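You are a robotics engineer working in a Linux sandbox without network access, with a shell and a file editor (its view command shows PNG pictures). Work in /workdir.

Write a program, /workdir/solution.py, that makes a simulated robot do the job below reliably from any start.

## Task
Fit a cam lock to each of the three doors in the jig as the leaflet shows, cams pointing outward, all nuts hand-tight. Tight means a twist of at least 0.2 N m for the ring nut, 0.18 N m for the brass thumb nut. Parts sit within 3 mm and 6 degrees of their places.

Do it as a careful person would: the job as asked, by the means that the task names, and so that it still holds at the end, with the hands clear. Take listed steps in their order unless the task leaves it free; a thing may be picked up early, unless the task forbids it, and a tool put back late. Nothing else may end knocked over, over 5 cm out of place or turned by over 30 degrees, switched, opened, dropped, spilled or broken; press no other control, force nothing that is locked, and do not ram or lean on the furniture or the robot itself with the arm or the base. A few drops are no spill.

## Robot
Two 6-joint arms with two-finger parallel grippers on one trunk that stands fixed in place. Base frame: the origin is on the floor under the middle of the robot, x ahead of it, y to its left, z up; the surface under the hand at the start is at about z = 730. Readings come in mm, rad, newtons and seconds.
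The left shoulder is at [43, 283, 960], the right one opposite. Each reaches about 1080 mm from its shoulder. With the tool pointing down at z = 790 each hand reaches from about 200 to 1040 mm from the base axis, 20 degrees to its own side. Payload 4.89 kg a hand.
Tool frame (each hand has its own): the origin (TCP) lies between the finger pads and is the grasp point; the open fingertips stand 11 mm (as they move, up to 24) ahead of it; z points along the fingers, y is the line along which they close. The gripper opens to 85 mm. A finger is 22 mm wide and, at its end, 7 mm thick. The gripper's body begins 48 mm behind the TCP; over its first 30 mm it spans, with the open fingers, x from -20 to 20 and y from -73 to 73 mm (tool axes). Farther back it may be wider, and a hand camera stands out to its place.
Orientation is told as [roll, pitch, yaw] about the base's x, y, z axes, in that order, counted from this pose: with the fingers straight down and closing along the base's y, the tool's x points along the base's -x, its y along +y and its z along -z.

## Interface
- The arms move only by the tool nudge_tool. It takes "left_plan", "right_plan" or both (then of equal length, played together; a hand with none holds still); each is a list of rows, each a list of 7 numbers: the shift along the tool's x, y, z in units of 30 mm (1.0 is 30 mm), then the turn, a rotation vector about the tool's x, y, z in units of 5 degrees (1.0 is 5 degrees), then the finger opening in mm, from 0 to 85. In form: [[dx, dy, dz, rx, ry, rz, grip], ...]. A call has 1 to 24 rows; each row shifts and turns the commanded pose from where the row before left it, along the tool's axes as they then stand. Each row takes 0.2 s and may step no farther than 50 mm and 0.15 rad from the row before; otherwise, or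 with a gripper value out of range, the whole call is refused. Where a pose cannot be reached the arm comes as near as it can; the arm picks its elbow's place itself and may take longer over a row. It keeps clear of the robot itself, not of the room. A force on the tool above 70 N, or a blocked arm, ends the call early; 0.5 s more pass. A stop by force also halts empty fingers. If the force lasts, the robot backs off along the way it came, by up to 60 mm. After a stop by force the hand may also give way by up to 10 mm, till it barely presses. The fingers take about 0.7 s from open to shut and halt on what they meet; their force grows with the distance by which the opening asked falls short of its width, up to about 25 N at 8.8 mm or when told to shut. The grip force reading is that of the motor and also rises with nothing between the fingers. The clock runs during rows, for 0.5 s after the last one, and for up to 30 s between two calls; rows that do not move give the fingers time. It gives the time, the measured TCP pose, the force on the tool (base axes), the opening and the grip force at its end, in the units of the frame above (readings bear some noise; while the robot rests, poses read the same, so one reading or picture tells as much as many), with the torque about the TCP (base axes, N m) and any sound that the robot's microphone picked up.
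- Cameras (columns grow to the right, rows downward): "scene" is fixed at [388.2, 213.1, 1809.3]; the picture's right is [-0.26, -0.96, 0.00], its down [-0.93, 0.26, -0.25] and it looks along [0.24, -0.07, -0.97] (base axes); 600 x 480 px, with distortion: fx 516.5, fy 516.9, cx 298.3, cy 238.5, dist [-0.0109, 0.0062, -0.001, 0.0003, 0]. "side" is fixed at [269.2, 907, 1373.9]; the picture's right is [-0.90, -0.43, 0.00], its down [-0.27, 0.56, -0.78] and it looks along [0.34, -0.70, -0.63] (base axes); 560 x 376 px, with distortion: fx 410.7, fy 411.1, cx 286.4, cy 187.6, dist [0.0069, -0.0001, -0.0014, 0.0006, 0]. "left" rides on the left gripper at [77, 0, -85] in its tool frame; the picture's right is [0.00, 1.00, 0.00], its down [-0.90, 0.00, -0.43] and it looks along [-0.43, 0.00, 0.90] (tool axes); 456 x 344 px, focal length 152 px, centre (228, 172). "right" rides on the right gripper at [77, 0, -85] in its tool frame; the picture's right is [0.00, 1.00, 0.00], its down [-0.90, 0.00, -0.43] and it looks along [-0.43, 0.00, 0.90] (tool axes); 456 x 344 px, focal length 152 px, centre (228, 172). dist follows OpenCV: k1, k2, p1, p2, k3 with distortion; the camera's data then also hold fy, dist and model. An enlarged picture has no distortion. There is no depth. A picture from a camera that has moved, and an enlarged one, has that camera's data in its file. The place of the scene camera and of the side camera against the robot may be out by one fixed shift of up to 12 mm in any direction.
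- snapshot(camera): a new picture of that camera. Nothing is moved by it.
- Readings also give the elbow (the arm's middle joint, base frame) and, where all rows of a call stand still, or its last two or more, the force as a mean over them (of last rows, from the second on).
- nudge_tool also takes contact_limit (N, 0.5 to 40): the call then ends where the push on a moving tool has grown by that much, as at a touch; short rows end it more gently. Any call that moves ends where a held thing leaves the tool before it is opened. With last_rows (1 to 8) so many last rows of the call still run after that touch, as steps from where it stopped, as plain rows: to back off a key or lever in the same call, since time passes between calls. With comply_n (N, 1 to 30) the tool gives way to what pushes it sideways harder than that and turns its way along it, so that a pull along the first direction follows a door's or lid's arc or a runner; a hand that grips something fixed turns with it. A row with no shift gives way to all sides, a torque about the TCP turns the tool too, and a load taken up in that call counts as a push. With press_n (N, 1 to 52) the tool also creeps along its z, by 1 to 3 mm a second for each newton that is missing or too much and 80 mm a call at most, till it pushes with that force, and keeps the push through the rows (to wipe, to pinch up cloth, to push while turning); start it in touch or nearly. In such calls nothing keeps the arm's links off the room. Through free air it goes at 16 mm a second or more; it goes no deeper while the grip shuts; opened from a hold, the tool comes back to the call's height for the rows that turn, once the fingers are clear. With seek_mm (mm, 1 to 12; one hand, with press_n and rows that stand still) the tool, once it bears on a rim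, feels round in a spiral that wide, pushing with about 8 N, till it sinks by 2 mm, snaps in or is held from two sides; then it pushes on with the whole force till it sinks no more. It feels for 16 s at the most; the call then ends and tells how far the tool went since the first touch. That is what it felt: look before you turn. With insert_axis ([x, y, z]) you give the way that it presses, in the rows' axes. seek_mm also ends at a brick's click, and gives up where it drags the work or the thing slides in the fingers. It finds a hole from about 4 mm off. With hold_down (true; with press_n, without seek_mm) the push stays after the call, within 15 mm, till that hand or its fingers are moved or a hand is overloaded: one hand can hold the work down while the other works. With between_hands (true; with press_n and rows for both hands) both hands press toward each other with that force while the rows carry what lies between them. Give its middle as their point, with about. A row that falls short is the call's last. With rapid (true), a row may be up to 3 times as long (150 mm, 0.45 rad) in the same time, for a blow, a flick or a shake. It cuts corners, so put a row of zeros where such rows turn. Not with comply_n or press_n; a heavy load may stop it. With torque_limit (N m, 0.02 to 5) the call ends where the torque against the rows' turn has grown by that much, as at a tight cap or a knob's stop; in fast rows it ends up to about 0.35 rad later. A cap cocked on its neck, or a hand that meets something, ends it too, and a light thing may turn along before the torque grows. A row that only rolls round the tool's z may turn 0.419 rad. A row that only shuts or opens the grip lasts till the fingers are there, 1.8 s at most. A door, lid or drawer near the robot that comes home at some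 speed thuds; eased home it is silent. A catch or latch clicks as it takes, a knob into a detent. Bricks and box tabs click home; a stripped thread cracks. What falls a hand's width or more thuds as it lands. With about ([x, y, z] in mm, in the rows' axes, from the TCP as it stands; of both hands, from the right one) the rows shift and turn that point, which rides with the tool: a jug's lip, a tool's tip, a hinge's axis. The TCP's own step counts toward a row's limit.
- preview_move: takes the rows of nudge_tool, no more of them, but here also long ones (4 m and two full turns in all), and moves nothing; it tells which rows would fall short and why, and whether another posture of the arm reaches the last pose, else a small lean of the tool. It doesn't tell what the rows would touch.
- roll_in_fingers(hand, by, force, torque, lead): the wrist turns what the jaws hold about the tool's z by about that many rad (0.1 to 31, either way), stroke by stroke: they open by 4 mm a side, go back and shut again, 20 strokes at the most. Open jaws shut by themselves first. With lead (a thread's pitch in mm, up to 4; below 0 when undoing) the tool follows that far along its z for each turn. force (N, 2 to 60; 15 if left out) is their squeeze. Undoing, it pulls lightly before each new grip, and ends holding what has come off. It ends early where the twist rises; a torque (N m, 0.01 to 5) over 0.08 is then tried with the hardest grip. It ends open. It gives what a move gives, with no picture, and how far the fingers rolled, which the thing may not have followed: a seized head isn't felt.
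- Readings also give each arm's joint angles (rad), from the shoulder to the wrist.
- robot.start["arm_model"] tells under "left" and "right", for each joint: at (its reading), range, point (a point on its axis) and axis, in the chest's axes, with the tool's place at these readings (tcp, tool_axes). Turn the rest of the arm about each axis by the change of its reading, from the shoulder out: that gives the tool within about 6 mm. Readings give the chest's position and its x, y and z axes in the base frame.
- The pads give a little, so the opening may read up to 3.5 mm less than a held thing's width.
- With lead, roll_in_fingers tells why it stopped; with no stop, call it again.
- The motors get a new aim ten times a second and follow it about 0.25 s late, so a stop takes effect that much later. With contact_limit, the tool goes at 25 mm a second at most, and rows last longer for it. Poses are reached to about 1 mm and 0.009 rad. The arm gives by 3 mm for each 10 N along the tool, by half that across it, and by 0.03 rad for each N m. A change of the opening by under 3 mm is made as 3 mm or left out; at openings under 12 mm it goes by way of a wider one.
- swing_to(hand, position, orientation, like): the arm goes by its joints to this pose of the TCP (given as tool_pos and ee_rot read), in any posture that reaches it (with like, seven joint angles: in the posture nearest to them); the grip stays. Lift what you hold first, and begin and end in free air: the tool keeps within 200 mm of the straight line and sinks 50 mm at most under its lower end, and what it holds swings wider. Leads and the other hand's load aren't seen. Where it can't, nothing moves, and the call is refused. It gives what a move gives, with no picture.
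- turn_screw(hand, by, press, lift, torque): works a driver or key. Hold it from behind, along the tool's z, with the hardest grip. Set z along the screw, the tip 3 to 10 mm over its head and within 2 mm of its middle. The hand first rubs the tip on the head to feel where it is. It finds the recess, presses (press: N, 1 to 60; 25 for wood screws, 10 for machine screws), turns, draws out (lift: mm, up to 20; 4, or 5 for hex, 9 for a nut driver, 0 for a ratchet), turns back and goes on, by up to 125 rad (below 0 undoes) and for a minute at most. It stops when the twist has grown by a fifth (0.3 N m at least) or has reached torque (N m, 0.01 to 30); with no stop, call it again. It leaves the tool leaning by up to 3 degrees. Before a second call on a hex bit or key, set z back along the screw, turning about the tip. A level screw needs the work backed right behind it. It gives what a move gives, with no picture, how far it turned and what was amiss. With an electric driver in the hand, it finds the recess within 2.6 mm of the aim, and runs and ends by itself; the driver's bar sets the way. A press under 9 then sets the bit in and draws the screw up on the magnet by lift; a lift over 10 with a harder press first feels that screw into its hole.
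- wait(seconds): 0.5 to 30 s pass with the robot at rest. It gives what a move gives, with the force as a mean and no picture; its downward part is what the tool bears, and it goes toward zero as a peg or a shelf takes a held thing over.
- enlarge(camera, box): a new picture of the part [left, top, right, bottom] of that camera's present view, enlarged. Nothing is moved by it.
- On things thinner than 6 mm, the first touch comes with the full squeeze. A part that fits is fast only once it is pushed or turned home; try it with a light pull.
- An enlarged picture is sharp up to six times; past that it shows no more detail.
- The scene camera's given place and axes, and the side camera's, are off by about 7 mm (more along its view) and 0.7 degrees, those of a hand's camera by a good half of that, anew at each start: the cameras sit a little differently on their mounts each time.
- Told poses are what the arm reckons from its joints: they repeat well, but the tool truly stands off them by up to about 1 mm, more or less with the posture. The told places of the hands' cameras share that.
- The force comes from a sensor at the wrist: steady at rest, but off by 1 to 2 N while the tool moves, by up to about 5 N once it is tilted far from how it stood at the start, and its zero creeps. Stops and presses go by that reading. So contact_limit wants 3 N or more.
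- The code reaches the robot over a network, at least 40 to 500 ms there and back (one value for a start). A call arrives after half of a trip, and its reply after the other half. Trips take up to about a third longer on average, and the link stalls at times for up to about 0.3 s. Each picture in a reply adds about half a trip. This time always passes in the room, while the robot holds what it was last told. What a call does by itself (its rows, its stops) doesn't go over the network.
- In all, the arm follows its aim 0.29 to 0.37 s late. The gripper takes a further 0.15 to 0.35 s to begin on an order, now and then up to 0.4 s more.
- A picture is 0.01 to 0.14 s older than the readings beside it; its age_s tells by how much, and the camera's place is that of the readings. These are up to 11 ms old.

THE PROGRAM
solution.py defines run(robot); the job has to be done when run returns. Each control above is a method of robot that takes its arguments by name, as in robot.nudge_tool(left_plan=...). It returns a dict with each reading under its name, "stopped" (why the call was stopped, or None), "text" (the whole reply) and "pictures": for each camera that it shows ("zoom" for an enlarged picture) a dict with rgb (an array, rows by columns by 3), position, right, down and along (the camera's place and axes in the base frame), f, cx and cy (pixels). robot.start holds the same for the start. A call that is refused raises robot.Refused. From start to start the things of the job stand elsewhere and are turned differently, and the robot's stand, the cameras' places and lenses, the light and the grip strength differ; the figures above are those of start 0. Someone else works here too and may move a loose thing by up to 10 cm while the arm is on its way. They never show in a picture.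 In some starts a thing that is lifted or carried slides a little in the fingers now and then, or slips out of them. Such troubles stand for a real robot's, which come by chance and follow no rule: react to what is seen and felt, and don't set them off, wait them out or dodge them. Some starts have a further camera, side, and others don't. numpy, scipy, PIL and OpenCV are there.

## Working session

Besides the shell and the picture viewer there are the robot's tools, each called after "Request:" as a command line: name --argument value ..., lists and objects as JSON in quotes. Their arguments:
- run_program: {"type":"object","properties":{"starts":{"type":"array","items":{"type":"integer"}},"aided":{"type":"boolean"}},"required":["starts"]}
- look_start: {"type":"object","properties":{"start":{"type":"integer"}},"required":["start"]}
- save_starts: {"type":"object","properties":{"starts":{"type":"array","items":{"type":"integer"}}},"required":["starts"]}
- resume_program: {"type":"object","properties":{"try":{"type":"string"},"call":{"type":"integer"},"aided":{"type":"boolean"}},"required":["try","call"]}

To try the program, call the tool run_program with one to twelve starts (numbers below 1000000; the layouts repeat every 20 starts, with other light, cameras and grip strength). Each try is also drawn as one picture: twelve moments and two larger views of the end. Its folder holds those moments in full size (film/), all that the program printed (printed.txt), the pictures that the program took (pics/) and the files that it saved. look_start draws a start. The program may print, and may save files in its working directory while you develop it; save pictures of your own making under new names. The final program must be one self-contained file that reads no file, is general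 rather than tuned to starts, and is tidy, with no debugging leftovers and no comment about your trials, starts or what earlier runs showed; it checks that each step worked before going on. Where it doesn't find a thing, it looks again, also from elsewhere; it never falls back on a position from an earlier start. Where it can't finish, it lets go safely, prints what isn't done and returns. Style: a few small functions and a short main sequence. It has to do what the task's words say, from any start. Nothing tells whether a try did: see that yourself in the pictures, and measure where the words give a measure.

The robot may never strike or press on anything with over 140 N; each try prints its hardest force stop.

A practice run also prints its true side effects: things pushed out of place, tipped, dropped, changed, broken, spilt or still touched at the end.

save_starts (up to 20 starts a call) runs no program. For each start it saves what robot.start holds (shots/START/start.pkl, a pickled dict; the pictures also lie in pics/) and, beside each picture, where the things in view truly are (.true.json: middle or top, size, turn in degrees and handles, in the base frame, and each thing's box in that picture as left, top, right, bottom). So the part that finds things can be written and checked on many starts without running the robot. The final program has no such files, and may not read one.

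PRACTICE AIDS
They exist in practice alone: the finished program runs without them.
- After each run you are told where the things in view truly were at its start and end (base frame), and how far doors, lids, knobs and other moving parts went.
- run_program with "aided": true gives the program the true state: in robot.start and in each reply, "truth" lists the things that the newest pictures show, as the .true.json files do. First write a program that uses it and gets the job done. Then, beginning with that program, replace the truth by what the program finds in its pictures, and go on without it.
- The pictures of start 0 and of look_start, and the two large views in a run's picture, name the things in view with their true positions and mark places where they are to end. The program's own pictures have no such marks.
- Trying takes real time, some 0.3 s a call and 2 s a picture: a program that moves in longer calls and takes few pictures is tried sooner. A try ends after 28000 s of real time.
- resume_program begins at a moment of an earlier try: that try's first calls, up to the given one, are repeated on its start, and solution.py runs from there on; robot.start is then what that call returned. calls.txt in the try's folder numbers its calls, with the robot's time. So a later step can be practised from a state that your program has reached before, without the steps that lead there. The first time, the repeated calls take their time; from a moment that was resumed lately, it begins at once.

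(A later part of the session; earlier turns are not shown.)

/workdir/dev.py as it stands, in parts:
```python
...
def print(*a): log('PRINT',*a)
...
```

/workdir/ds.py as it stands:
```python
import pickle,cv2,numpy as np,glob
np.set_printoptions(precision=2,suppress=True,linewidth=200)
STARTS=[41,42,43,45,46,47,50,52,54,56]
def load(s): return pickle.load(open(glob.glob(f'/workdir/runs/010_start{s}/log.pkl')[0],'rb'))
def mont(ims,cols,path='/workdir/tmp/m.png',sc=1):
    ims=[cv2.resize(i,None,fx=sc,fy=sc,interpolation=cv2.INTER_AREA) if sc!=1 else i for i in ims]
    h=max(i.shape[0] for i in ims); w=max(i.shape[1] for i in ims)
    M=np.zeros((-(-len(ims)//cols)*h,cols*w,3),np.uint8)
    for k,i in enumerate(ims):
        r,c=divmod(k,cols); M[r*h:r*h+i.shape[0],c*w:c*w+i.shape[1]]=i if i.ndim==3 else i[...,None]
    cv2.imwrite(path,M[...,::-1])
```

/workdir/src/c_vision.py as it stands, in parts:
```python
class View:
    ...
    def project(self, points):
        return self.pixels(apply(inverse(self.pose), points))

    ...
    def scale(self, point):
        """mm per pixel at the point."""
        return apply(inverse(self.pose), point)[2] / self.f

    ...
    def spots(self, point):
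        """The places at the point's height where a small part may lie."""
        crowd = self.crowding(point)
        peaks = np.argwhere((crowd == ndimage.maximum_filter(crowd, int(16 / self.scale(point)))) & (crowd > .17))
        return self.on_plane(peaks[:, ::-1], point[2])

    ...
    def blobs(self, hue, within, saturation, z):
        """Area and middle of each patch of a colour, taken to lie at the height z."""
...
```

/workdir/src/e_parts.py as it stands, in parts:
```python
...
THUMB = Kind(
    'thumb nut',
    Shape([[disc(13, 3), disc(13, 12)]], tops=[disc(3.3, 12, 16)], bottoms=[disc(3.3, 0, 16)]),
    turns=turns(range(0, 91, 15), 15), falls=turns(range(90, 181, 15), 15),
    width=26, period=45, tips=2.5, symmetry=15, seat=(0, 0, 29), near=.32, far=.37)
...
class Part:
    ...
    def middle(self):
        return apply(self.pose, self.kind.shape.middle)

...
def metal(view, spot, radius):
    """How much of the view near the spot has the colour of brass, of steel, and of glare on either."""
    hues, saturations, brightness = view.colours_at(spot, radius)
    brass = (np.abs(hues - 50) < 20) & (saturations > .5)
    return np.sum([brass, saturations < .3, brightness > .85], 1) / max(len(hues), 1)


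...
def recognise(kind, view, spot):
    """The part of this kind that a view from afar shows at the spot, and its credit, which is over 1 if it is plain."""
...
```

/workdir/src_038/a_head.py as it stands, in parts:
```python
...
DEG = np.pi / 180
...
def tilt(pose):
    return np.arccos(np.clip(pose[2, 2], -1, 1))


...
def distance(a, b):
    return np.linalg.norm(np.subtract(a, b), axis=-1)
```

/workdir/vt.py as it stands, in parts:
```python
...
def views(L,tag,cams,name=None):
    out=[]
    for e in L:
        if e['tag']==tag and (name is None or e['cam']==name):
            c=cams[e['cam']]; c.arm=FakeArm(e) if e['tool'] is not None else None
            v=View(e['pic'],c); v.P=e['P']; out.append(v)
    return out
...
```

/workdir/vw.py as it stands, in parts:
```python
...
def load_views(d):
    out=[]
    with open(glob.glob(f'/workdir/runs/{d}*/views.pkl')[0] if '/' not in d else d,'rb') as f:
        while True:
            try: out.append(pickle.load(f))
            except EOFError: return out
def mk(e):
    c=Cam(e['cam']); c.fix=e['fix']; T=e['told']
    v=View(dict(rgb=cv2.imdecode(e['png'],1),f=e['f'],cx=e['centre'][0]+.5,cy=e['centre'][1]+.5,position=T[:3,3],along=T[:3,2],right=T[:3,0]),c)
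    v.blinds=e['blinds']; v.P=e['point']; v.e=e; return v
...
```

```bash
cd /workdir; cat src/h_fit.py src/h_nuts.py; cat vw.py; cat dev.py; cat t65.py; ls runs/043_start230 | head -30
```

```text
# ---------------------------------------------------------------- fitting the parts

def fitting_pose(arm, kind, seat, held):
    """The tool pose that brings a part, held so, to its seat, or None."""
    poses = [seat @ spin @ inverse(held) for spin in level(range(0, 360, kind.symmetry))]
    return min((pose for pose in poses if arm.reaches(pose) and arm.reaches(shift(z=55) @ pose)),
               key=lambda pose: abs(arm.roll(pose) + 45 * DEG), default=None)


def choose(bench, kind, station):
    """The next part for a station, the arm that is to fit it, and the arm that can pick it up."""
    seat = bench.seat(kind, station)[:3, 3]
    parts = [part for part in bench.loose if part.kind is kind and part.hue in (None, bench.hues[station])]
    if not parts:
        raise Failed(f'no {kind.name} was found')

    def trouble(arm, part):
        return (3 * max(arm.effort(seat) - 760, 0) + max(arm.effort(part.middle) - 750, 0)
                + 20 * (arm is not bench.working) + 20 * (tilt(part.pose) > .4) + arm.effort(part.middle) / 100
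                + 60 * sum(distance(part.middle, place) < 15 for place in bench.awkward)
                - 50 * (distance(part.middle, seat) < 70))
    fitter, part = min(itertools.product(bench.arms, parts), key=lambda pair: trouble(*pair))
    return part, fitter, fitter if fitter.effort(part.middle) < 780 else bench.nearest(part.middle)


def stand_up(bench, arm, part, views):
    """Move a part that lies awkwardly to where it is easier to take, with whichever arm can grip or else push it."""
    kind = part.kind
    period = 10 if kind is BARREL and tilt(part.pose) > 10 * DEG else 15 if kind is THUMB else kind.period
    upright, sideways = range(-30, 67, 6), [*range(72, 115, 6), *range(-114, -71, 6)]
    overturned = [] if kind in (BARREL, DOOR) else [[138], [144], [162, 180, -162]]
    for leans in upright, sideways, *overturned:
        for picker in sorted(bench.arms, key=lambda other: other is not arm):
            grasp = plan_grasp(bench, picker, part, period, leans, (0, 4, 7))
            if grasp and picker is not arm and picker.effort(part.middle) < 780:
                arm, views = picker, bench.inspect(picker, part)
                grasp = plan_grasp(bench, arm, part, period, leans, (0, 4, 7))
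            if grasp and picker is arm:
                pick_up(bench, arm, part, grasp, views)
                return put_down(bench, arm)
    for pusher in sorted(bench.arms, key=lambda other: other is not arm):
        way = plan_shove(bench, pusher, part)
        if way:
            return shove(bench, pusher, part, *way)
    bench.awkward.append(part.middle)
    raise Failed(f'there is no way to grip the {kind.name}')


def fetch(bench, kind, station):
    """Pick up a part in a grasp in which it can be fitted. Gives the arm that holds it."""
    part, fitter, arm = choose(bench, kind, station)
    for _ in range(5):
        views = bench.inspect(arm, part)
        if arm is fitter and (kind is not BARREL or tilt(part.pose) < 10 * DEG):
            grasp = plan_grasp(bench, arm, part, kind.period, [0],
                               suits=lambda held: fitting_pose(arm, kind, bench.seat(kind, station), held) is not None)
            if grasp:
                pick_up(bench, arm, part, grasp, views)
                return arm
        stand_up(bench, arm, part, views)
        arm = fitter
    raise Failed(f'the {kind.name} does not stand')


def sits(bench, part, station, above=0.):
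    """Whether the part is on its seat, or a nut straight over it by no more than above."""
    kind, error = part.kind, inverse(bench.seat(part.kind, station)) @ part.pose
    aside, high, tipped = {BARREL: (3, 2, 4), DOOR: (3, 2, 4), CAM: (4, 3.5, 16)}.get(kind, (4, 2 + above, 8 + above))
    return (np.hypot(*error[:2, 3]) < aside and -2 < error[2, 3] < high and tilt(error) < tipped * DEG
            and (kind in THREADS or abs(wrap(yaw(error) / DEG, kind.symmetry)) < 6))


def sight_seat(bench, arm, station):
    """Look past the held part at its station. Gives the part's pose where it enters, and where it ends."""
    kind, stack = arm.part.kind, bench.fitted[station]
    roll = arm.roll(fitting_pose(arm, kind, bench.seat(kind, station), arm.held))
    pocket, on_jig = bench.seat(BARREL, station), kind in (BARREL, DOOR)
    height, radius = (10, 62) if on_jig else (30, 30)
    views = bench.close_views(arm, pocket[:3, 3] + height * UP, radius, roll, ((35, 65), (35, -65)))
    jig = bench.jig
    if on_jig:
        jig = refine(JIG, views, jig, (1, 1, 1, .001, .001, .002), others=bench.hiding(None, pocket[:3, 3], 150))
    seat = jig @ inverse(bench.jig) @ bench.seat(kind, station)
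    if kind is BARREL:
        return seat, seat
    barrel = stack[BARREL]
    barrel.pose, backing = best_fit(BARREL.shape, views, [barrel.pose], bench.hiding(barrel),
                                    spread=(1, 1, .5, .01, .01, .05))
    if kind is DOOR and not (backing > BARREL.near and sits(bench, barrel, station)):
        del stack[BARREL]
        raise Failed('the lock barrel is not as it was put')
    entry = shift(*(apply(barrel.pose, 32 * UP) - pocket[:3, 3])[:2]) @ bench.seat(kind, station)
    if kind is CAM:
        entry = entry @ turn(z=wrap(yaw(barrel.pose) - yaw(entry), np.pi) / 2)
    return entry, seat if kind is DOOR else entry


def height_over(arm, seat):
    """How far the held part is above its seat."""
    return (arm.tool @ arm.held - seat)[2, 3]


def feel_home(arm, seat, height):
    """Slide the held part round in short steps under a light push, till it sinks to this height over its seat."""
    centre = arm.tool
    for radius, angle in [(0, 0), *itertools.product((1, 2), np.arange(0, 360, 45) * DEG)]:
        if height_over(arm, seat) > height + 2.5:
            aim = shift(*radius * heading(angle) + (arm.tool - centre)[2, 3] * UP) @ centre
            arm.move(aim, step=.5, press_n=6)


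def mount(bench, arm, station):
    """Lower the held part to its seat, or a nut to the start of its thread."""
    kind = arm.part.kind
    entry, seat = sight_seat(bench, arm, station)
    hover = shift(z=bench.table + 68 - seat[2, 3])
    bench.travel(arm, hover @ fitting_pose(arm, kind, entry, arm.held))
    check_hold(arm)
    first, last = (fitting_pose(arm, kind, pose, arm.held) for pose in (entry, seat))
    if first is None or last is None or np.pi - tilt(last) > 8 * DEG:
        raise Failed(f'the {kind.name} has turned in the fingers')
    arm.settle(hover @ first)
    arm.move(shift(z=12) @ first, shift(z=7) @ last, shift(z=-3) @ last, step=1.5, contact_limit=4)
    expected = THREADS[kind].length if kind in THREADS else 0
    feel_home(arm, seat, expected)
    if abs(height_over(arm, seat) - expected) > 2.5:
        arm.go(hover @ last)
        raise Failed(f'the {kind.name} does not go home')


# ---------------------------------------------------------------- nuts

@dataclass
class Thread:
    """A nut's thread, and how the nut is tightened."""
    pitch: float
    length: float       # from where the nut takes to its seat
    torque: float       # to which it is tightened; the ring nut has to hold the barrel against the thumb nut's
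    stiffness: float    # N m for each degree of tightening
    press: dict         # the push that keeps the barrel from turning with the nut


THREADS = {RING: Thread(1.5, 9, .42, .035, {'press_n': 15}), THUMB: Thread(1., 6, .26, .014, {})}
BARREL_LEAD = 2 * DEG       # tightening the nuts takes the barrel a little way clockwise


def twist(arm):
    return float(arm.read('ft_torque')[2])


def regrip(arm, kind, centre, roll):
    """Open the fingers, turn by whole flats to just over this roll and shut them at centre. Gives the idle twist."""
    arm.set_grip(kind.width + 12)
    arm.spin((roll - arm.roll(arm.tool)) // -(kind.period * DEG) * -kind.period * DEG)
    arm.go(frame(centre, -UP, arm.tool[:3, 0]))
    idle = twist(arm)
    arm.set_grip(0)
    if not -3 < arm.width - kind.width < 4.5:
        raise Failed(f'the fingers did not close on the {kind.name}')
    return idle


def run_down(arm, kind, end, left):
    """Turn the gripped nut, stroke by stroke, down what is left of its thread. On its seat the TCP is at end."""
    thread = THREADS[kind]
    for _ in range(11):
        before = arm.roll(arm.tool)
        stopped = arm.spin(160 * DEG - before, .23, press_n=4, torque_limit=.08)
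        left -= thread.pitch * (arm.roll(arm.tool) - before) / (2 * np.pi)
        if stopped and left < 2:
            return
        regrip(arm, kind, end + max(left, 0) * UP, -165 * DEG)
    raise Failed(f'the {kind.name} does not take')


def barrel_error(bench, arm, station):
    """By how much the barrel in the gripped ring nut stands anticlockwise of its place."""
    seat, ring = (bench.seat(kind, station) for kind in (BARREL, RING))
    barrel = bench.fitted[station][BARREL]
    views = [arm.camera.look(apply(seat, 30 * UP), 20)]
    others = bench.hiding(barrel) + RING.shape.planes(frame(ring[:3, 3], UP, arm.tool[:3, 1]))
    guesses = [frame(barrel.pose[:3, 3], UP, seat[:3, 0]) @ spin for spin in level(range(-24, 25, 8))]
    pose, _ = best_fit(BARREL.shape, views, guesses, others, spread=(1, 1, .3, .003, .003, .1))
    barrel.pose = pose @ turn(z=square_turn(views[0], pose))
    return wrap(yaw(barrel.pose) - yaw(seat), np.pi)


def straighten_barrel(bench, arm, station):
    """Loosen the gripped ring nut, which then takes the barrel along, and turn the barrel straight."""
    arm.spin(-28 * DEG, .1, rest=2)
    for _ in range(5):
        error = barrel_error(bench, arm, station) - BARREL_LEAD
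        if abs(error) < 1.2 * DEG:
            break
        arm.spin(error, .1, rest=2)


def tighten(arm, kind, idle):
    """Tighten the gripped nut in small steps, to its torque or nearly so if the fingers begin to give."""
    thread = THREADS[kind]
    arm.play([], rest=3, **thread.press)
    for _ in range(22):
        share = (twist(arm) - idle) / thread.torque
        if share > (.8 if arm.width > kind.width + .7 else 1):
            return
        arm.spin(np.clip((1.05 - share) * thread.torque / thread.stiffness, 1.5, 7) * DEG, **thread.press)
    raise Failed(f'the {kind.name} does not get tight')


def screw_down(bench, arm, station):
    """Screw the gripped nut hand-tight, with the barrel straight."""
    kind, arm.part = arm.part.kind, None
    seat = bench.seat(kind, station)
    end = np.r_[arm.tool[:2, 3], seat[2, 3] + kind.tips + fingertip(kind.width)]
    run_down(arm, kind, end, min(height_over(arm, seat), THREADS[kind].length))
    for leeway in (2.5, 3, 3.5, 4, 4.5):
        idle = regrip(arm, kind, end, -70 * DEG)
        if kind is RING:
            straighten_barrel(bench, arm, station)
        tighten(arm, kind, idle)
        arm.set_grip(kind.width + 12)
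        arm.move(shift(z=5) @ arm.tool)
        if kind is THUMB or abs(barrel_error(bench, arm, station) - DEG) < leeway * DEG:
            return
    raise Failed('the barrel does not stay straight')
from vt import *
def load_views(d):
    out=[]
    with open(glob.glob(f'/workdir/runs/{d}*/views.pkl')[0] if '/' not in d else d,'rb') as f:
        while True:
            try: out.append(pickle.load(f))
            except EOFError: return out
def mk(e):
    c=Cam(e['cam']); c.fix=e['fix']; T=e['told']
    v=View(dict(rgb=cv2.imdecode(e['png'],1),f=e['f'],cx=e['centre'][0]+.5,cy=e['centre'][1]+.5,position=T[:3,3],along=T[:3,2],right=T[:3,0]),c)
    v.blinds=e['blinds']; v.P=e['point']; v.e=e; return v
def between(E,a,b): return [mk(e) for e in E if a<=e['call']<=b]

# ======== DEV ========
import pickle, time, traceback, os, sys, builtins
def print(*a): log('PRINT',*a)
np.set_printoptions(precision=2,suppress=True,linewidth=220)
OUT=open('out.txt','w'); CALLS=[0]; CLOCK=[0]; TRUTH={}; VIEWS=[]; G={}
def log(*a):
    builtins.print('%d %.0f'%(CALLS[0],CLOCK[0]),*[round(float(x),2) if isinstance(x,(float,np.floating)) else x for x in a],file=OUT,flush=True)
def pp(T): return '%s t%.1f y%.1f'%(T[:3,3].round(1),tilt(T)/DEG,yaw(T)/DEG)
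def extra(r): return [l for l in r['text'].split('\n') if l.strip() and not l.startswith(('left_','right_','chest','clock','left joints','right joints'))]
class Spy:
    def __init__(s,robot): s._r=robot; s.start=robot.start; s.Refused=robot.Refused
    def __getattr__(s,name):
        f=getattr(s._r,name)
        def g(**kw):
            CALLS[0]+=1; r=f(**kw); CLOCK[0]=r.get('clock',CLOCK[0])
            if r.get('truth'): TRUTH['last']=r['truth']
            x=[l.replace("the force on the tool changed by as much as was asked; the commanded pose now lies on the row's line, as far along as the tool got",'CONTACT') for l in extra(r)]
            if name not in('enlarge','snapshot') and (x or name!='nudge_tool'): log('  >',name,{k:v for k,v in kw.items() if 'plan' not in k},x)
            return r
        return g
def truth_near(kind,P):
    name={'lock barrel':'barrel','door':'pigeon'}.get(kind.name,kind.name)
    T=[t for t in TRUTH.get('last',[]) if name in t['name']]
    if not T: return None
    t=min(T,key=lambda t:distance(t['centre'],P)); return 'true d%s y%s t%s'%((np.array(t['centre'])-P).round(1),t['yaw'],t['tilt'])
def ppp(p): return '%s %s t%.1f y%.1f | %s'%(p.kind.name,p.middle.round(1),tilt(p.pose)/DEG,yaw(p.pose)/DEG,truth_near(p.kind,p.middle))
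def state(arm): return '%s F%s T%s w%.1f/%.0f'%(arm.tool[:3,3],arm.read('wrist_force'),arm.read('ft_torque'),arm.width,arm.read('grasp_force'))
KINDS={k.name:k for k in (BARREL,DOOR,RING,CAM,THUMB)}
def pk(p): return p and (p.kind.name,p.pose,p.hue)
def upk(t): return t and Part(KINDS[t[0]],t[1],t[2])
def save_state(b,name):
    pickle.dump(dict(jig=b.jig,hues=b.hues,table=b.table,fixtures=b.fixtures,working=b.working and b.working.side,call=CALLS[0],start=G['start'],
        loose=[pk(p) for p in b.loose],fitted=[[pk(p) for p in st.values()] for st in b.fitted],arms=[(a.reply,a.grip,pk(a.part),a.held) for a in b.arms],
        cams=[(c.fix,c.mounts) for c in [b.scene]+[a.camera for a in b.arms]]),open('state_%d.pkl'%CALLS[0],'wb'))
    log('STATE',name)
def hull_of(fx):
    c=np.vstack(fx[:101]); return ConvexHull(np.vstack([c,c*[1,1,0]])).equations-[0,0,0,12]
def begin(robot,path=None):
    robot=Spy(robot); d=path and pickle.load(open(path,'rb'))
    if d: robot.start=d['start']
    G['start']={k:v for k,v in robot.start.items() if k!='truth'}; b=G['bench']=Bench(robot)
    if d:
        b.jig,b.hues,b.table,b.fixtures=d['jig'],d['hues'],d['table'],d['fixtures']; CALLS[0]=d['call']; b.leaflet=hull_of(b.fixtures)
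        b.working={a.side:a for a in b.arms}.get(d['working']); b.loose=[upk(t) for t in d['loose']]
        b.fitted=[{KINDS[t[0]]:upk(t) for t in st} for st in d['fitted']]
        for a,(r,g,p,h) in zip(b.arms,d['arms']): a.reply,a.grip,a.part,a.held=r,g,upk(p),h
        for c,(f,m) in zip([b.scene]+[a.camera for a in b.arms],d['cams']): c.fix,c.mounts=f,m
    return b
def after(owner,name,note):
    f=getattr(owner,name) if owner else globals()[name]
    def g(*a,**k):
        r=f(*a,**k); note(r,*a,**k); return r
    setattr(owner,name,g) if owner else globals().__setitem__(name,g)
def _look(v,cam,point,radius):
    pickle.dump(dict(call=CALLS[0],cam=cam.name,told=v.told,fix=cam.fix,f=v.f,centre=v.centre,blinds=v.blinds,point=point,tool=cam.carrier,
        png=cv2.imencode('.png',v.rgb)[1],by=sys._getframe(2).f_code.co_name,truth=TRUTH.get('last')),VIEWFILE); VIEWFILE.flush()
VIEWFILE=open('views.pkl','wb'); after(Camera,'look',_look)
after(None,'best_fit',lambda r,*a,**k:G.setdefault('fits',[]).append(round(float(r[1]),2)))
def fits(n=3): f=G.get('fits',[])[-n:]; G['fits']=[]; return f
after(None,'locate',lambda r,kind,*a,**k:log('locate',ppp(r) if r else kind.name+' NONE',fits(1)))
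after(None,'plan_grasp',lambda r,b,arm,part,*a,**k:log('plan',arm.side,r and 'open %d lean %.0f slant %.0f roll %.0f tip %s'%(r.opening,180-tilt(r.tool)/DEG,180-tilt(part.pose@r.tool)/DEG,arm.roll(part.pose@r.tool)/DEG,apply(r.tool,[0,0,fingertip(part.kind.width)]).round(1))))
after(None,'pick_up',lambda r,b,arm,*a:(log('picked',state(arm)),G.__setitem__('held',arm.held)))
after(None,'check_hold',lambda r,arm:log('hold',apply(arm.held,arm.part.kind.shape.middle)-apply(G.get('held',arm.held),arm.part.kind.shape.middle),rotation_vector(arm.held@inverse(G.get('held',arm.held)))/DEG,fits(2),'w',arm.width))
after(None,'put_down',lambda r,b,arm:log('put down',ppp(b.loose[-1])))
after(None,'sight_seat',lambda r,b,arm,st:log('seat',*['%s y%.1f'%((T-b.seat(arm.part.kind,st))[:3,3],wrap(yaw(T)-yaw(b.jig))/DEG) for T in r],fits(1)))
after(None,'mount',lambda r,b,arm,st:log('mounted, gap',height_over(arm,b.seat(arm.part.kind,st)),state(arm)))
def _survey(r,b,*a):
    TRUTH['last']=b.robot.snapshot(camera='scene').get('truth') or []
    bad=[]
    for p in b.loose:
        T=[t for t in TRUTH['last'] if {'lock barrel':'barrel','door':'pigeon'}.get(p.kind.name,p.kind.name) in t['name']]
        if T and min(distance(t['centre'][:2],p.middle[:2]) for t in T)>6: bad.append(ppp(p))
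    log('survey',len(b.loose),'missing',[k.name for k in b.missing()],'bad',bad)
after(Bench,'survey',_survey)
def stack(b,st,cam):
    T=b.robot.snapshot(camera=cam).get('truth') or []
    jig=[t for t in T if 'jig' in t['name']]; y0=jig[0]['yaw'] if jig else yaw(b.jig)/DEG
    P=b.seat(BARREL,st)[:3,3]
    T={t['name'].split()[-1] if 'nut' not in t['name'] else t['name'].split()[0]:t for t in T if distance(t['centre'][:2],P[:2])<45}
    return ' '.join('%s z%.0f y%.0f%s'%(k,t['centre'][2],wrap(t['yaw']-y0,180 if k=='barrel' else 360),' t%d'%t['tilt'] if t['tilt'] else '') for k,t in T.items() if k!='jig')
def _spin(r,arm,angle,*a,**k):
    if arm.grip==0: log('spin %.0f'%(angle/DEG),'z%.1f'%arm.tool[2,3],'F',arm.read('wrist_force'),'T%.2f w%.1f'%(twist(arm),arm.width))
after(Arm,'spin',_spin)
after(None,'barrel_error',lambda r,b,arm,st:log('barrel err',r/DEG,fits(1),truth_near(BARREL,b.fitted[st][BARREL].middle),'jig %.1f'%(yaw(b.jig)/DEG)))
after(None,'tighten',lambda r,arm,kind,idle:log('TIGHT',kind.name,twist(arm)-idle,arm.width,arm.read('grasp_force')))
after(Bench,'get_bearings',lambda r,b:(G.__setitem__('bench',b),save_state(b,'bearings')))
after(Bench,'route',lambda r,b,arm,s,g,rel:r or log('ROUTE none',arm.side,s[:3,3],g[:3,3]))
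_fit=fit
def fit(b,kind,st,begun):
    log('=====',kind.name,st,begun and 'begun'); _fit(b,kind,st,begun); log('DONE',kind.name,st,stack(b,st,b.working.side)); save_state(b,'done')
after(None,'plan_shove',lambda r,b,arm,part:log('shove plan',arm.side,r and [pp(x) for x in r[:2]]))
after(None,'shove',lambda r,b,arm,part,*a:log('shoved',ppp(part)))
# replay the scene survey of a plain run from its saved pictures
from vw import *
import json,os
np.set_printoptions(precision=2,suppress=True,linewidth=200)
def pic(run,n):
    d=json.load(open(f'runs/{run}/pics/{n:03d}_zoom.json')); d['rgb']=cv2.imread(f'runs/{run}/pics/{n:03d}_zoom.png')[...,::-1].copy(); return d
class R:
    def __init__(s,run,start,ids):
        s.start=pickle.load(open(f'shots/{start}/start.pkl','rb')); s.P=[pic(run,n) for n in ids if os.path.exists(f'runs/{run}/pics/{n:03d}_zoom.json')]
        s.P=[p for p in s.P if p['position'][2]>1500]
    def enlarge(s,camera,box):
        c=s.start['pictures']['scene']; z=600/(box[2]-box[0])
        want=np.array([c['f']*z,(c['cx']-box[0])*z,(c['cy']-box[1])*z])
        p=min(s.P,key=lambda p:np.abs(np.array([(300-p['cx'])/p['f']-(300-want[1])/want[0],(240-p['cy'])/p['f']-(240-want[2])/want[0],.3*np.log(p['f']/want[0])])).sum())
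        return {'pictures':{'zoom':p}}
def make():
    r=R('033_start213',213,range(0,102)); b=Bench(r); b.use=lambda a:None
    ov=b.scene.look(np.array([650,150,730]),2000); print(b.find_jig(ov),b.jig[:3,3],yaw(b.jig)/DEG,b.hues)
    b.jig=shift(644,214,750)@turn(z=-86*DEG); b.calibrate_scene(); b.find_leaflet(ov); print(b.fixtures[0].round(),b.fixtures[-1].round())
    return b,ov
if __name__=='__main__':
    b,ov=make()
    doubtful=b.find_doors(b.scene.look(b.jig[:3,3],2000)); print([(p.middle,p.hue) for p in b.loose],[(c,p.middle) for c,p in doubtful])
    tiles=np.array(list(itertools.product(range(400,1000,150),range(-420,700,150),[b.table+15])))
    for tile in sorted(tiles,key=lambda t:distance(t[:2],[650,b.jig[1,3]-270])):
        n=len(b.loose); D=b.scan(b.scene,tile)
        print(tile,[(p.kind.name,p.middle.round(),round(tilt(p.pose)/DEG)) for p in b.loose[n:]],[(p.kind.name[0],round(c,2),p.middle[:2].round()) for c,p in D])
calls.txt
film
film.png
out.txt
pics
printed.txt
solution.py
views.pkl
```

```bash
cd /workdir; cat vt.py | head -30; cat > t79.py <<'E'
from vw import *
E=load_views('043_start230')
for e in E:
    if 795<=e['call']<=810 or 968<=e['call']<=985: print(e['call'],e['cam'],e['by'],np.round(e['point']))
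E
OMP_NUM_THREADS=1 python3 t79.py
```

```text
import sys,time,types,importlib
from ds import *
exec(''.join(open(f).read() for f in sorted(glob.glob('/workdir/src/*.py'))))
class Cam:
    def __init__(s,name): s.name,s.fix,s.arm=name,np.eye(4),None
    def told(s,p): return picture_pose(p)
class FakeArm:
    def __init__(s,e): s.tool,s.width=e['tool'],e['w']
    pads=Arm.pads
def views(L,tag,cams,name=None):
    out=[]
    for e in L:
        if e['tag']==tag and (name is None or e['cam']==name):
            c=cams[e['cam']]; c.arm=FakeArm(e) if e['tool'] is not None else None
            v=View(e['pic'],c); v.P=e['P']; out.append(v)
    return out
def draw(v,shape,pose,im=None,col=(0,255,0),others=()):
    im=v.rgb.copy() if im is None else im
    m=v.match(shape,inverse(v.pose)@pose,.4,others)
    for u,s in zip(v.project(apply(pose,m.points)),m.support):
        cv2.circle(im,(int(u[0]*16),int(u[1]*16)),12,col if s>.3 else (255,0,0),-1,cv2.LINE_AA,4)
    return im
FIX=pickle.load(open('/workdir/tmp/fix.pkl','rb'))
def setup(s):
    L=load(s); cams={n:Cam(n) for n in('scene','left','right')}
    for n in cams: cams[n].fix=FIX[s][n]
    return L,cams,FIX[s]['J']
```

```bash
cd /workdir; cat > t79.py <<'E'
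from vw import *
E=load_views('runs/043_start230/views.pkl')
print(len(E))
for i,e in enumerate(E):
    if 540<=e['call']<=572 or 680<=e['call']<=712: print(i,e['call'],e['cam'],e['by'],np.round(e['point']))
E
OMP_NUM_THREADS=1 python3 t79.py
```

```text
223
105 540 scene scan [ 850. -270.  745.]
106 541 scene scan [ 700. -420.  745.]
107 542 scene scan [ 850. -120.  745.]
108 543 scene scan [ 550. -420.  745.]
109 544 scene scan [700.  30. 745.]
110 545 scene scan [ 400. -270.  745.]
111 546 scene scan [550.  30. 745.]
112 547 scene scan [ 400. -120.  745.]
113 548 scene scan [ 850. -420.  745.]
114 549 scene scan [850.  30. 745.]
115 550 scene scan [ 400. -420.  745.]
116 551 scene scan [400.  30. 745.]
117 552 scene scan [700. 180. 745.]
118 553 scene scan [550. 180. 745.]
119 554 scene scan [850. 180. 745.]
120 555 scene scan [400. 180. 745.]
121 556 scene scan [700. 330. 745.]
122 557 scene scan [550. 330. 745.]
123 558 scene scan [850. 330. 745.]
124 559 scene scan [400. 330. 745.]
125 560 scene scan [700. 480. 745.]
126 561 scene scan [550. 480. 745.]
127 562 scene scan [850. 480. 745.]
128 563 scene scan [400. 480. 745.]
129 564 scene scan [700. 630. 745.]
130 567 right close_views [ 640. -238.  745.]
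131 569 right close_views [ 640. -238.  745.]
132 571 right close_views [ 640. -238.  745.]
188 680 scene scan [ 550. -120.  745.]
189 681 scene scan [ 850. -270.  745.]
190 682 scene scan [ 700. -420.  745.]
191 683 scene scan [ 850. -120.  745.]
192 684 scene scan [ 550. -420.  745.]
193 685 scene scan [700.  30. 745.]
194 686 scene scan [ 400. -270.  745.]
195 687 scene scan [550.  30. 745.]
196 688 scene scan [ 400. -120.  745.]
197 689 scene scan [ 850. -420.  745.]
198 690 scene scan [850.  30. 745.]
199 691 scene scan [ 400. -420.  745.]
200 692 scene scan [400.  30. 745.]
201 693 scene scan [700. 180. 745.]
202 694 scene scan [550. 180. 745.]
203 695 scene scan [850. 180. 745.]
204 696 scene scan [400. 180. 745.]
205 697 scene scan [700. 330. 745.]
206 698 scene scan [550. 330. 745.]
207 699 scene scan [850. 330. 745.]
208 700 scene scan [400. 330. 745.]
209 701 scene scan [700. 480. 745.]
210 702 scene scan [550. 480. 745.]
211 703 scene scan [850. 480. 745.]
212 704 scene scan [400. 480. 745.]
213 705 scene scan [700. 630. 745.]
214 708 right close_views [ 648. -334.  750.]
215 710 right close_views [ 648. -334.  750.]
216 712 right close_views [ 648. -334.  750.]
```

```bash
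cd /workdir; cat > t79.py <<'E'
from vw import *
E=load_views('runs/043_start230/views.pkl')
ims=[mk(E[i]).rgb for i in (109,129,193,213)]
im=np.vstack([np.hstack(ims[:2]),np.hstack(ims[2:])]); cv2.imwrite('tmp/m.png',im[...,::-1])
for i,P in ((109,[748,72,766]),(193,[725,-41,766]),(193,[748,72,766]),(129,[768,640,751]),(213,[734,574,751])):
    v=mk(E[i]); tile=v.P
    brass=[(round(a),m.round()) for a,m in v.blobs(50,20,.5,tile[2]) if a>100]
    print(i,'brass',brass)
    S=[s for s in [*v.spots(tile),*[m for a,m in v.blobs(50,20,.5,tile[2]) if 250<a<1000]] if distance(v.project(s),v.project(np.array(P,float)))*v.scale(s)<20]
    for s in S:
        p,c=recognise(THUMB,v,s); print('  ',s.round(),c,p and (p.middle.round(),round(tilt(p.pose)/DEG)),metal(v,s,10).round(2),metal(v,s,30).round(2))
E
OMP_NUM_THREADS=1 python3 t79.py
```

```text
109 brass [(134, array([746.,  71., 745.])), (159, array([664.,  57., 745.]))]
   [773.  83. 745.] 1.716307673965742 (array([759.,  77., 744.]), 20) [0.03 0.44 0.67] [0.06 0.56 0.22]
   [756.  81. 745.] 1.8443962912263419 (array([756.,  76., 747.]), 2) [0.11 0.03 0.84] [0.07 0.36 0.22]
193 brass [(133, array([746.,  71., 745.])), (157, array([664.,  57., 745.]))]
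   [733. -34. 745.] 1.7403736922411421 (array([731., -39., 747.]), 4) [0.06 0.92 0.85] [0.01 0.27 0.24]
   [736. -42. 745.] 1.740112229166525 (array([731., -39., 747.]), 4) [0.06 0.91 0.84] [0.01 0.24 0.19]
193 brass [(133, array([746.,  71., 745.])), (157, array([664.,  57., 745.]))]
   [773.  83. 745.] 1.7011151634205064 (array([759.,  78., 744.]), 20) [0.02 0.47 0.68] [0.06 0.55 0.22]
   [756.  81. 745.] 1.8340161069912881 (array([756.,  76., 747.]), 2) [0.11 0.04 0.84] [0.07 0.36 0.22]
129 brass [(18679, array([671., 705., 745.])), (4695, array([738., 637., 745.])), (470, array([765., 684., 745.])), (153, array([630., 778., 745.]))]
   [771. 659. 745.] 1.1303008566267752 (array([771., 645., 744.]), 91) [0.71 0.14 0.  ] [0.55 0.39 0.  ]
213 brass [(18675, array([671., 705., 745.])), (5163, array([740., 641., 745.])), (151, array([630., 778., 745.]))]
   [726. 585. 745.] 1.062460495053699 (array([737., 579., 744.]), 79) [0.69 0.15 0.  ] [0.39 0.56 0.  ]
```

View /workdir/tmp/m.png

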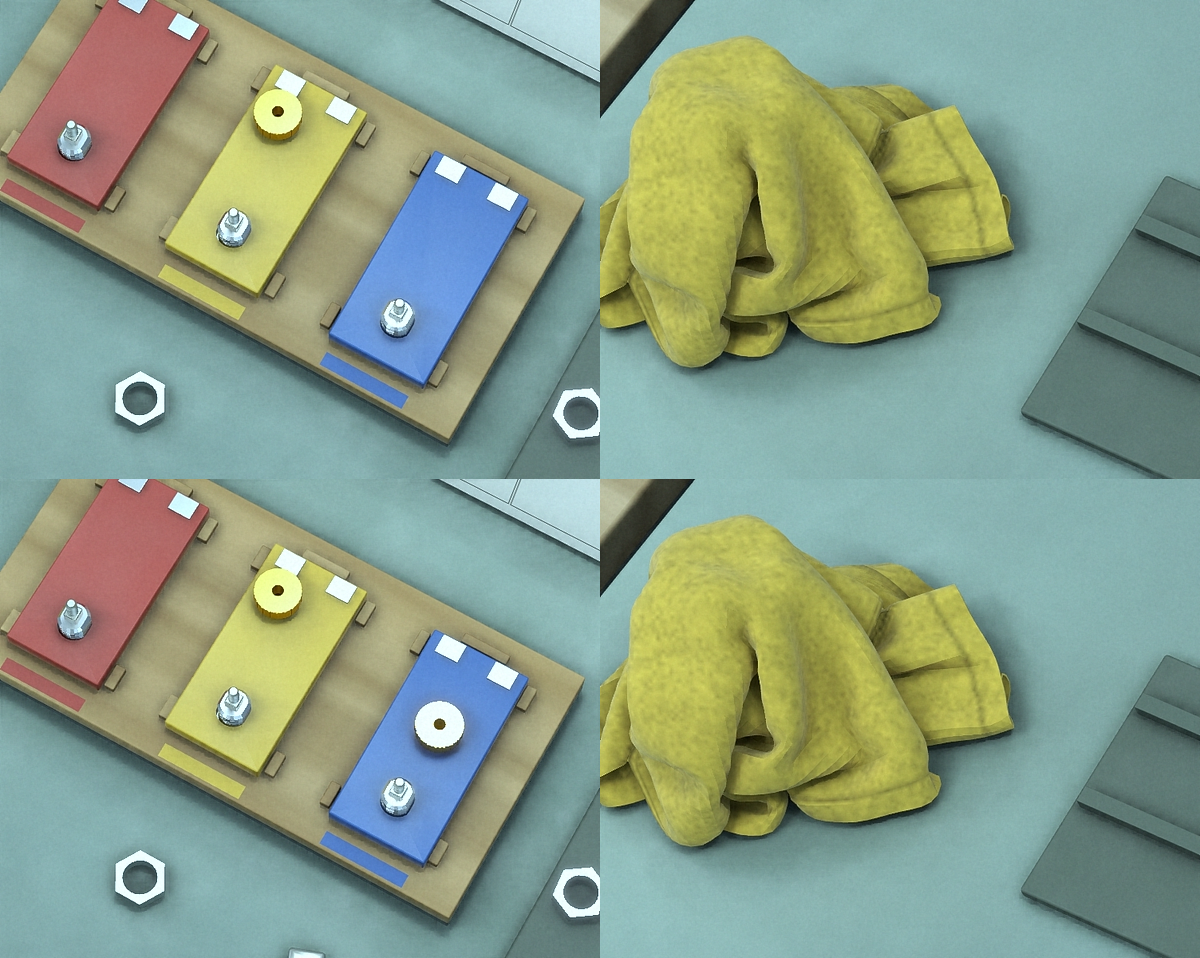

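```bash
cd /workdir; cat off.py; ls runs | tr '\n' ' ' | cut -c1-3000
```

```text
from vw import *
import os
os.chdir('/workdir/tmp'); _p=print
exec(open('/workdir/dev.py').read().replace("def print(*a): log('PRINT',*a)","")); OUT=sys.stdout; os.chdir('/workdir')
class Dummy: start=None; Refused=Exception
def offline(path): return begin(Dummy,glob.glob('/workdir/runs/'+path)[0])
def relief_im(b,c,r=150,m=1):
    h=b.relief(m).heights; i,j=(c[:2]-Relief.CORNER).astype(int)
    return cv2.resize(cv2.applyColorMap(np.clip((h[i-r:i+r,j-r:j+r][::-1,::-1]-b.table)*3,0,255).astype(np.uint8),cv2.COLORMAP_TURBO)[...,::-1],None,fx=2,fy=2,interpolation=0)
002_start0 003_start0 004_start0 005_start11 006_start11 007_start11 008_start11 009_start20 009_start21 009_start23 009_start26 010_start41 010_start42 010_start43 010_start45 010_start46 010_start47 010_start50 010_start52 010_start54 010_start56 011_start62 011_start66 012_start62 012_start66 012_start70 013_start62 013_start66 013_start70 014_start62 014_start66 014_start67 014_start70 014_start73 015_start66 015_start67 015_start70 016_start66 017_start66 018_start66 019_start66 020_start66 021_start66 022_start100 022_start101 022_start102 022_start103 022_start104 022_start105 022_start106 022_start107 022_start108 022_start109 023_start110 023_start111 023_start112 023_start113 023_start114 023_start115 023_start116 023_start117 023_start118 023_start119 023_start123 023_start124 024_start113 025_start113 026_start113 027_start110 028_start110 029_start125 029_start126 029_start127 029_start128 029_start129 029_start130 029_start131 029_start132 029_start133 029_start134 029_start135 029_start136 030_start137 030_start138 030_start139 030_start140 030_start141 030_start142 030_start143 030_start144 030_start146 030_start149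 030_start155 030_start156 031_start140 031_start141 031_start143 031_start156 031_start157 031_start158 031_start159 031_start162 031_start164 031_start165 031_start167 031_start168 032_start168 032_start169 032_start171 033_start200 033_start206 033_start209 033_start210 033_start211 033_start212 033_start213 033_start214 033_start215 033_start217 033_start218 033_start219 034_start213 036_start140 036_start158 036_start206 036_start213 037_start140 037_start158 038_start224 038_start225 038_start226 038_start227 038_start228 038_start229 038_start230 038_start231 038_start232 038_start233 038_start234 038_start235 040_start224 040_start231 040_start232 040_start234 041_start230 042_start232 043_start230 
```

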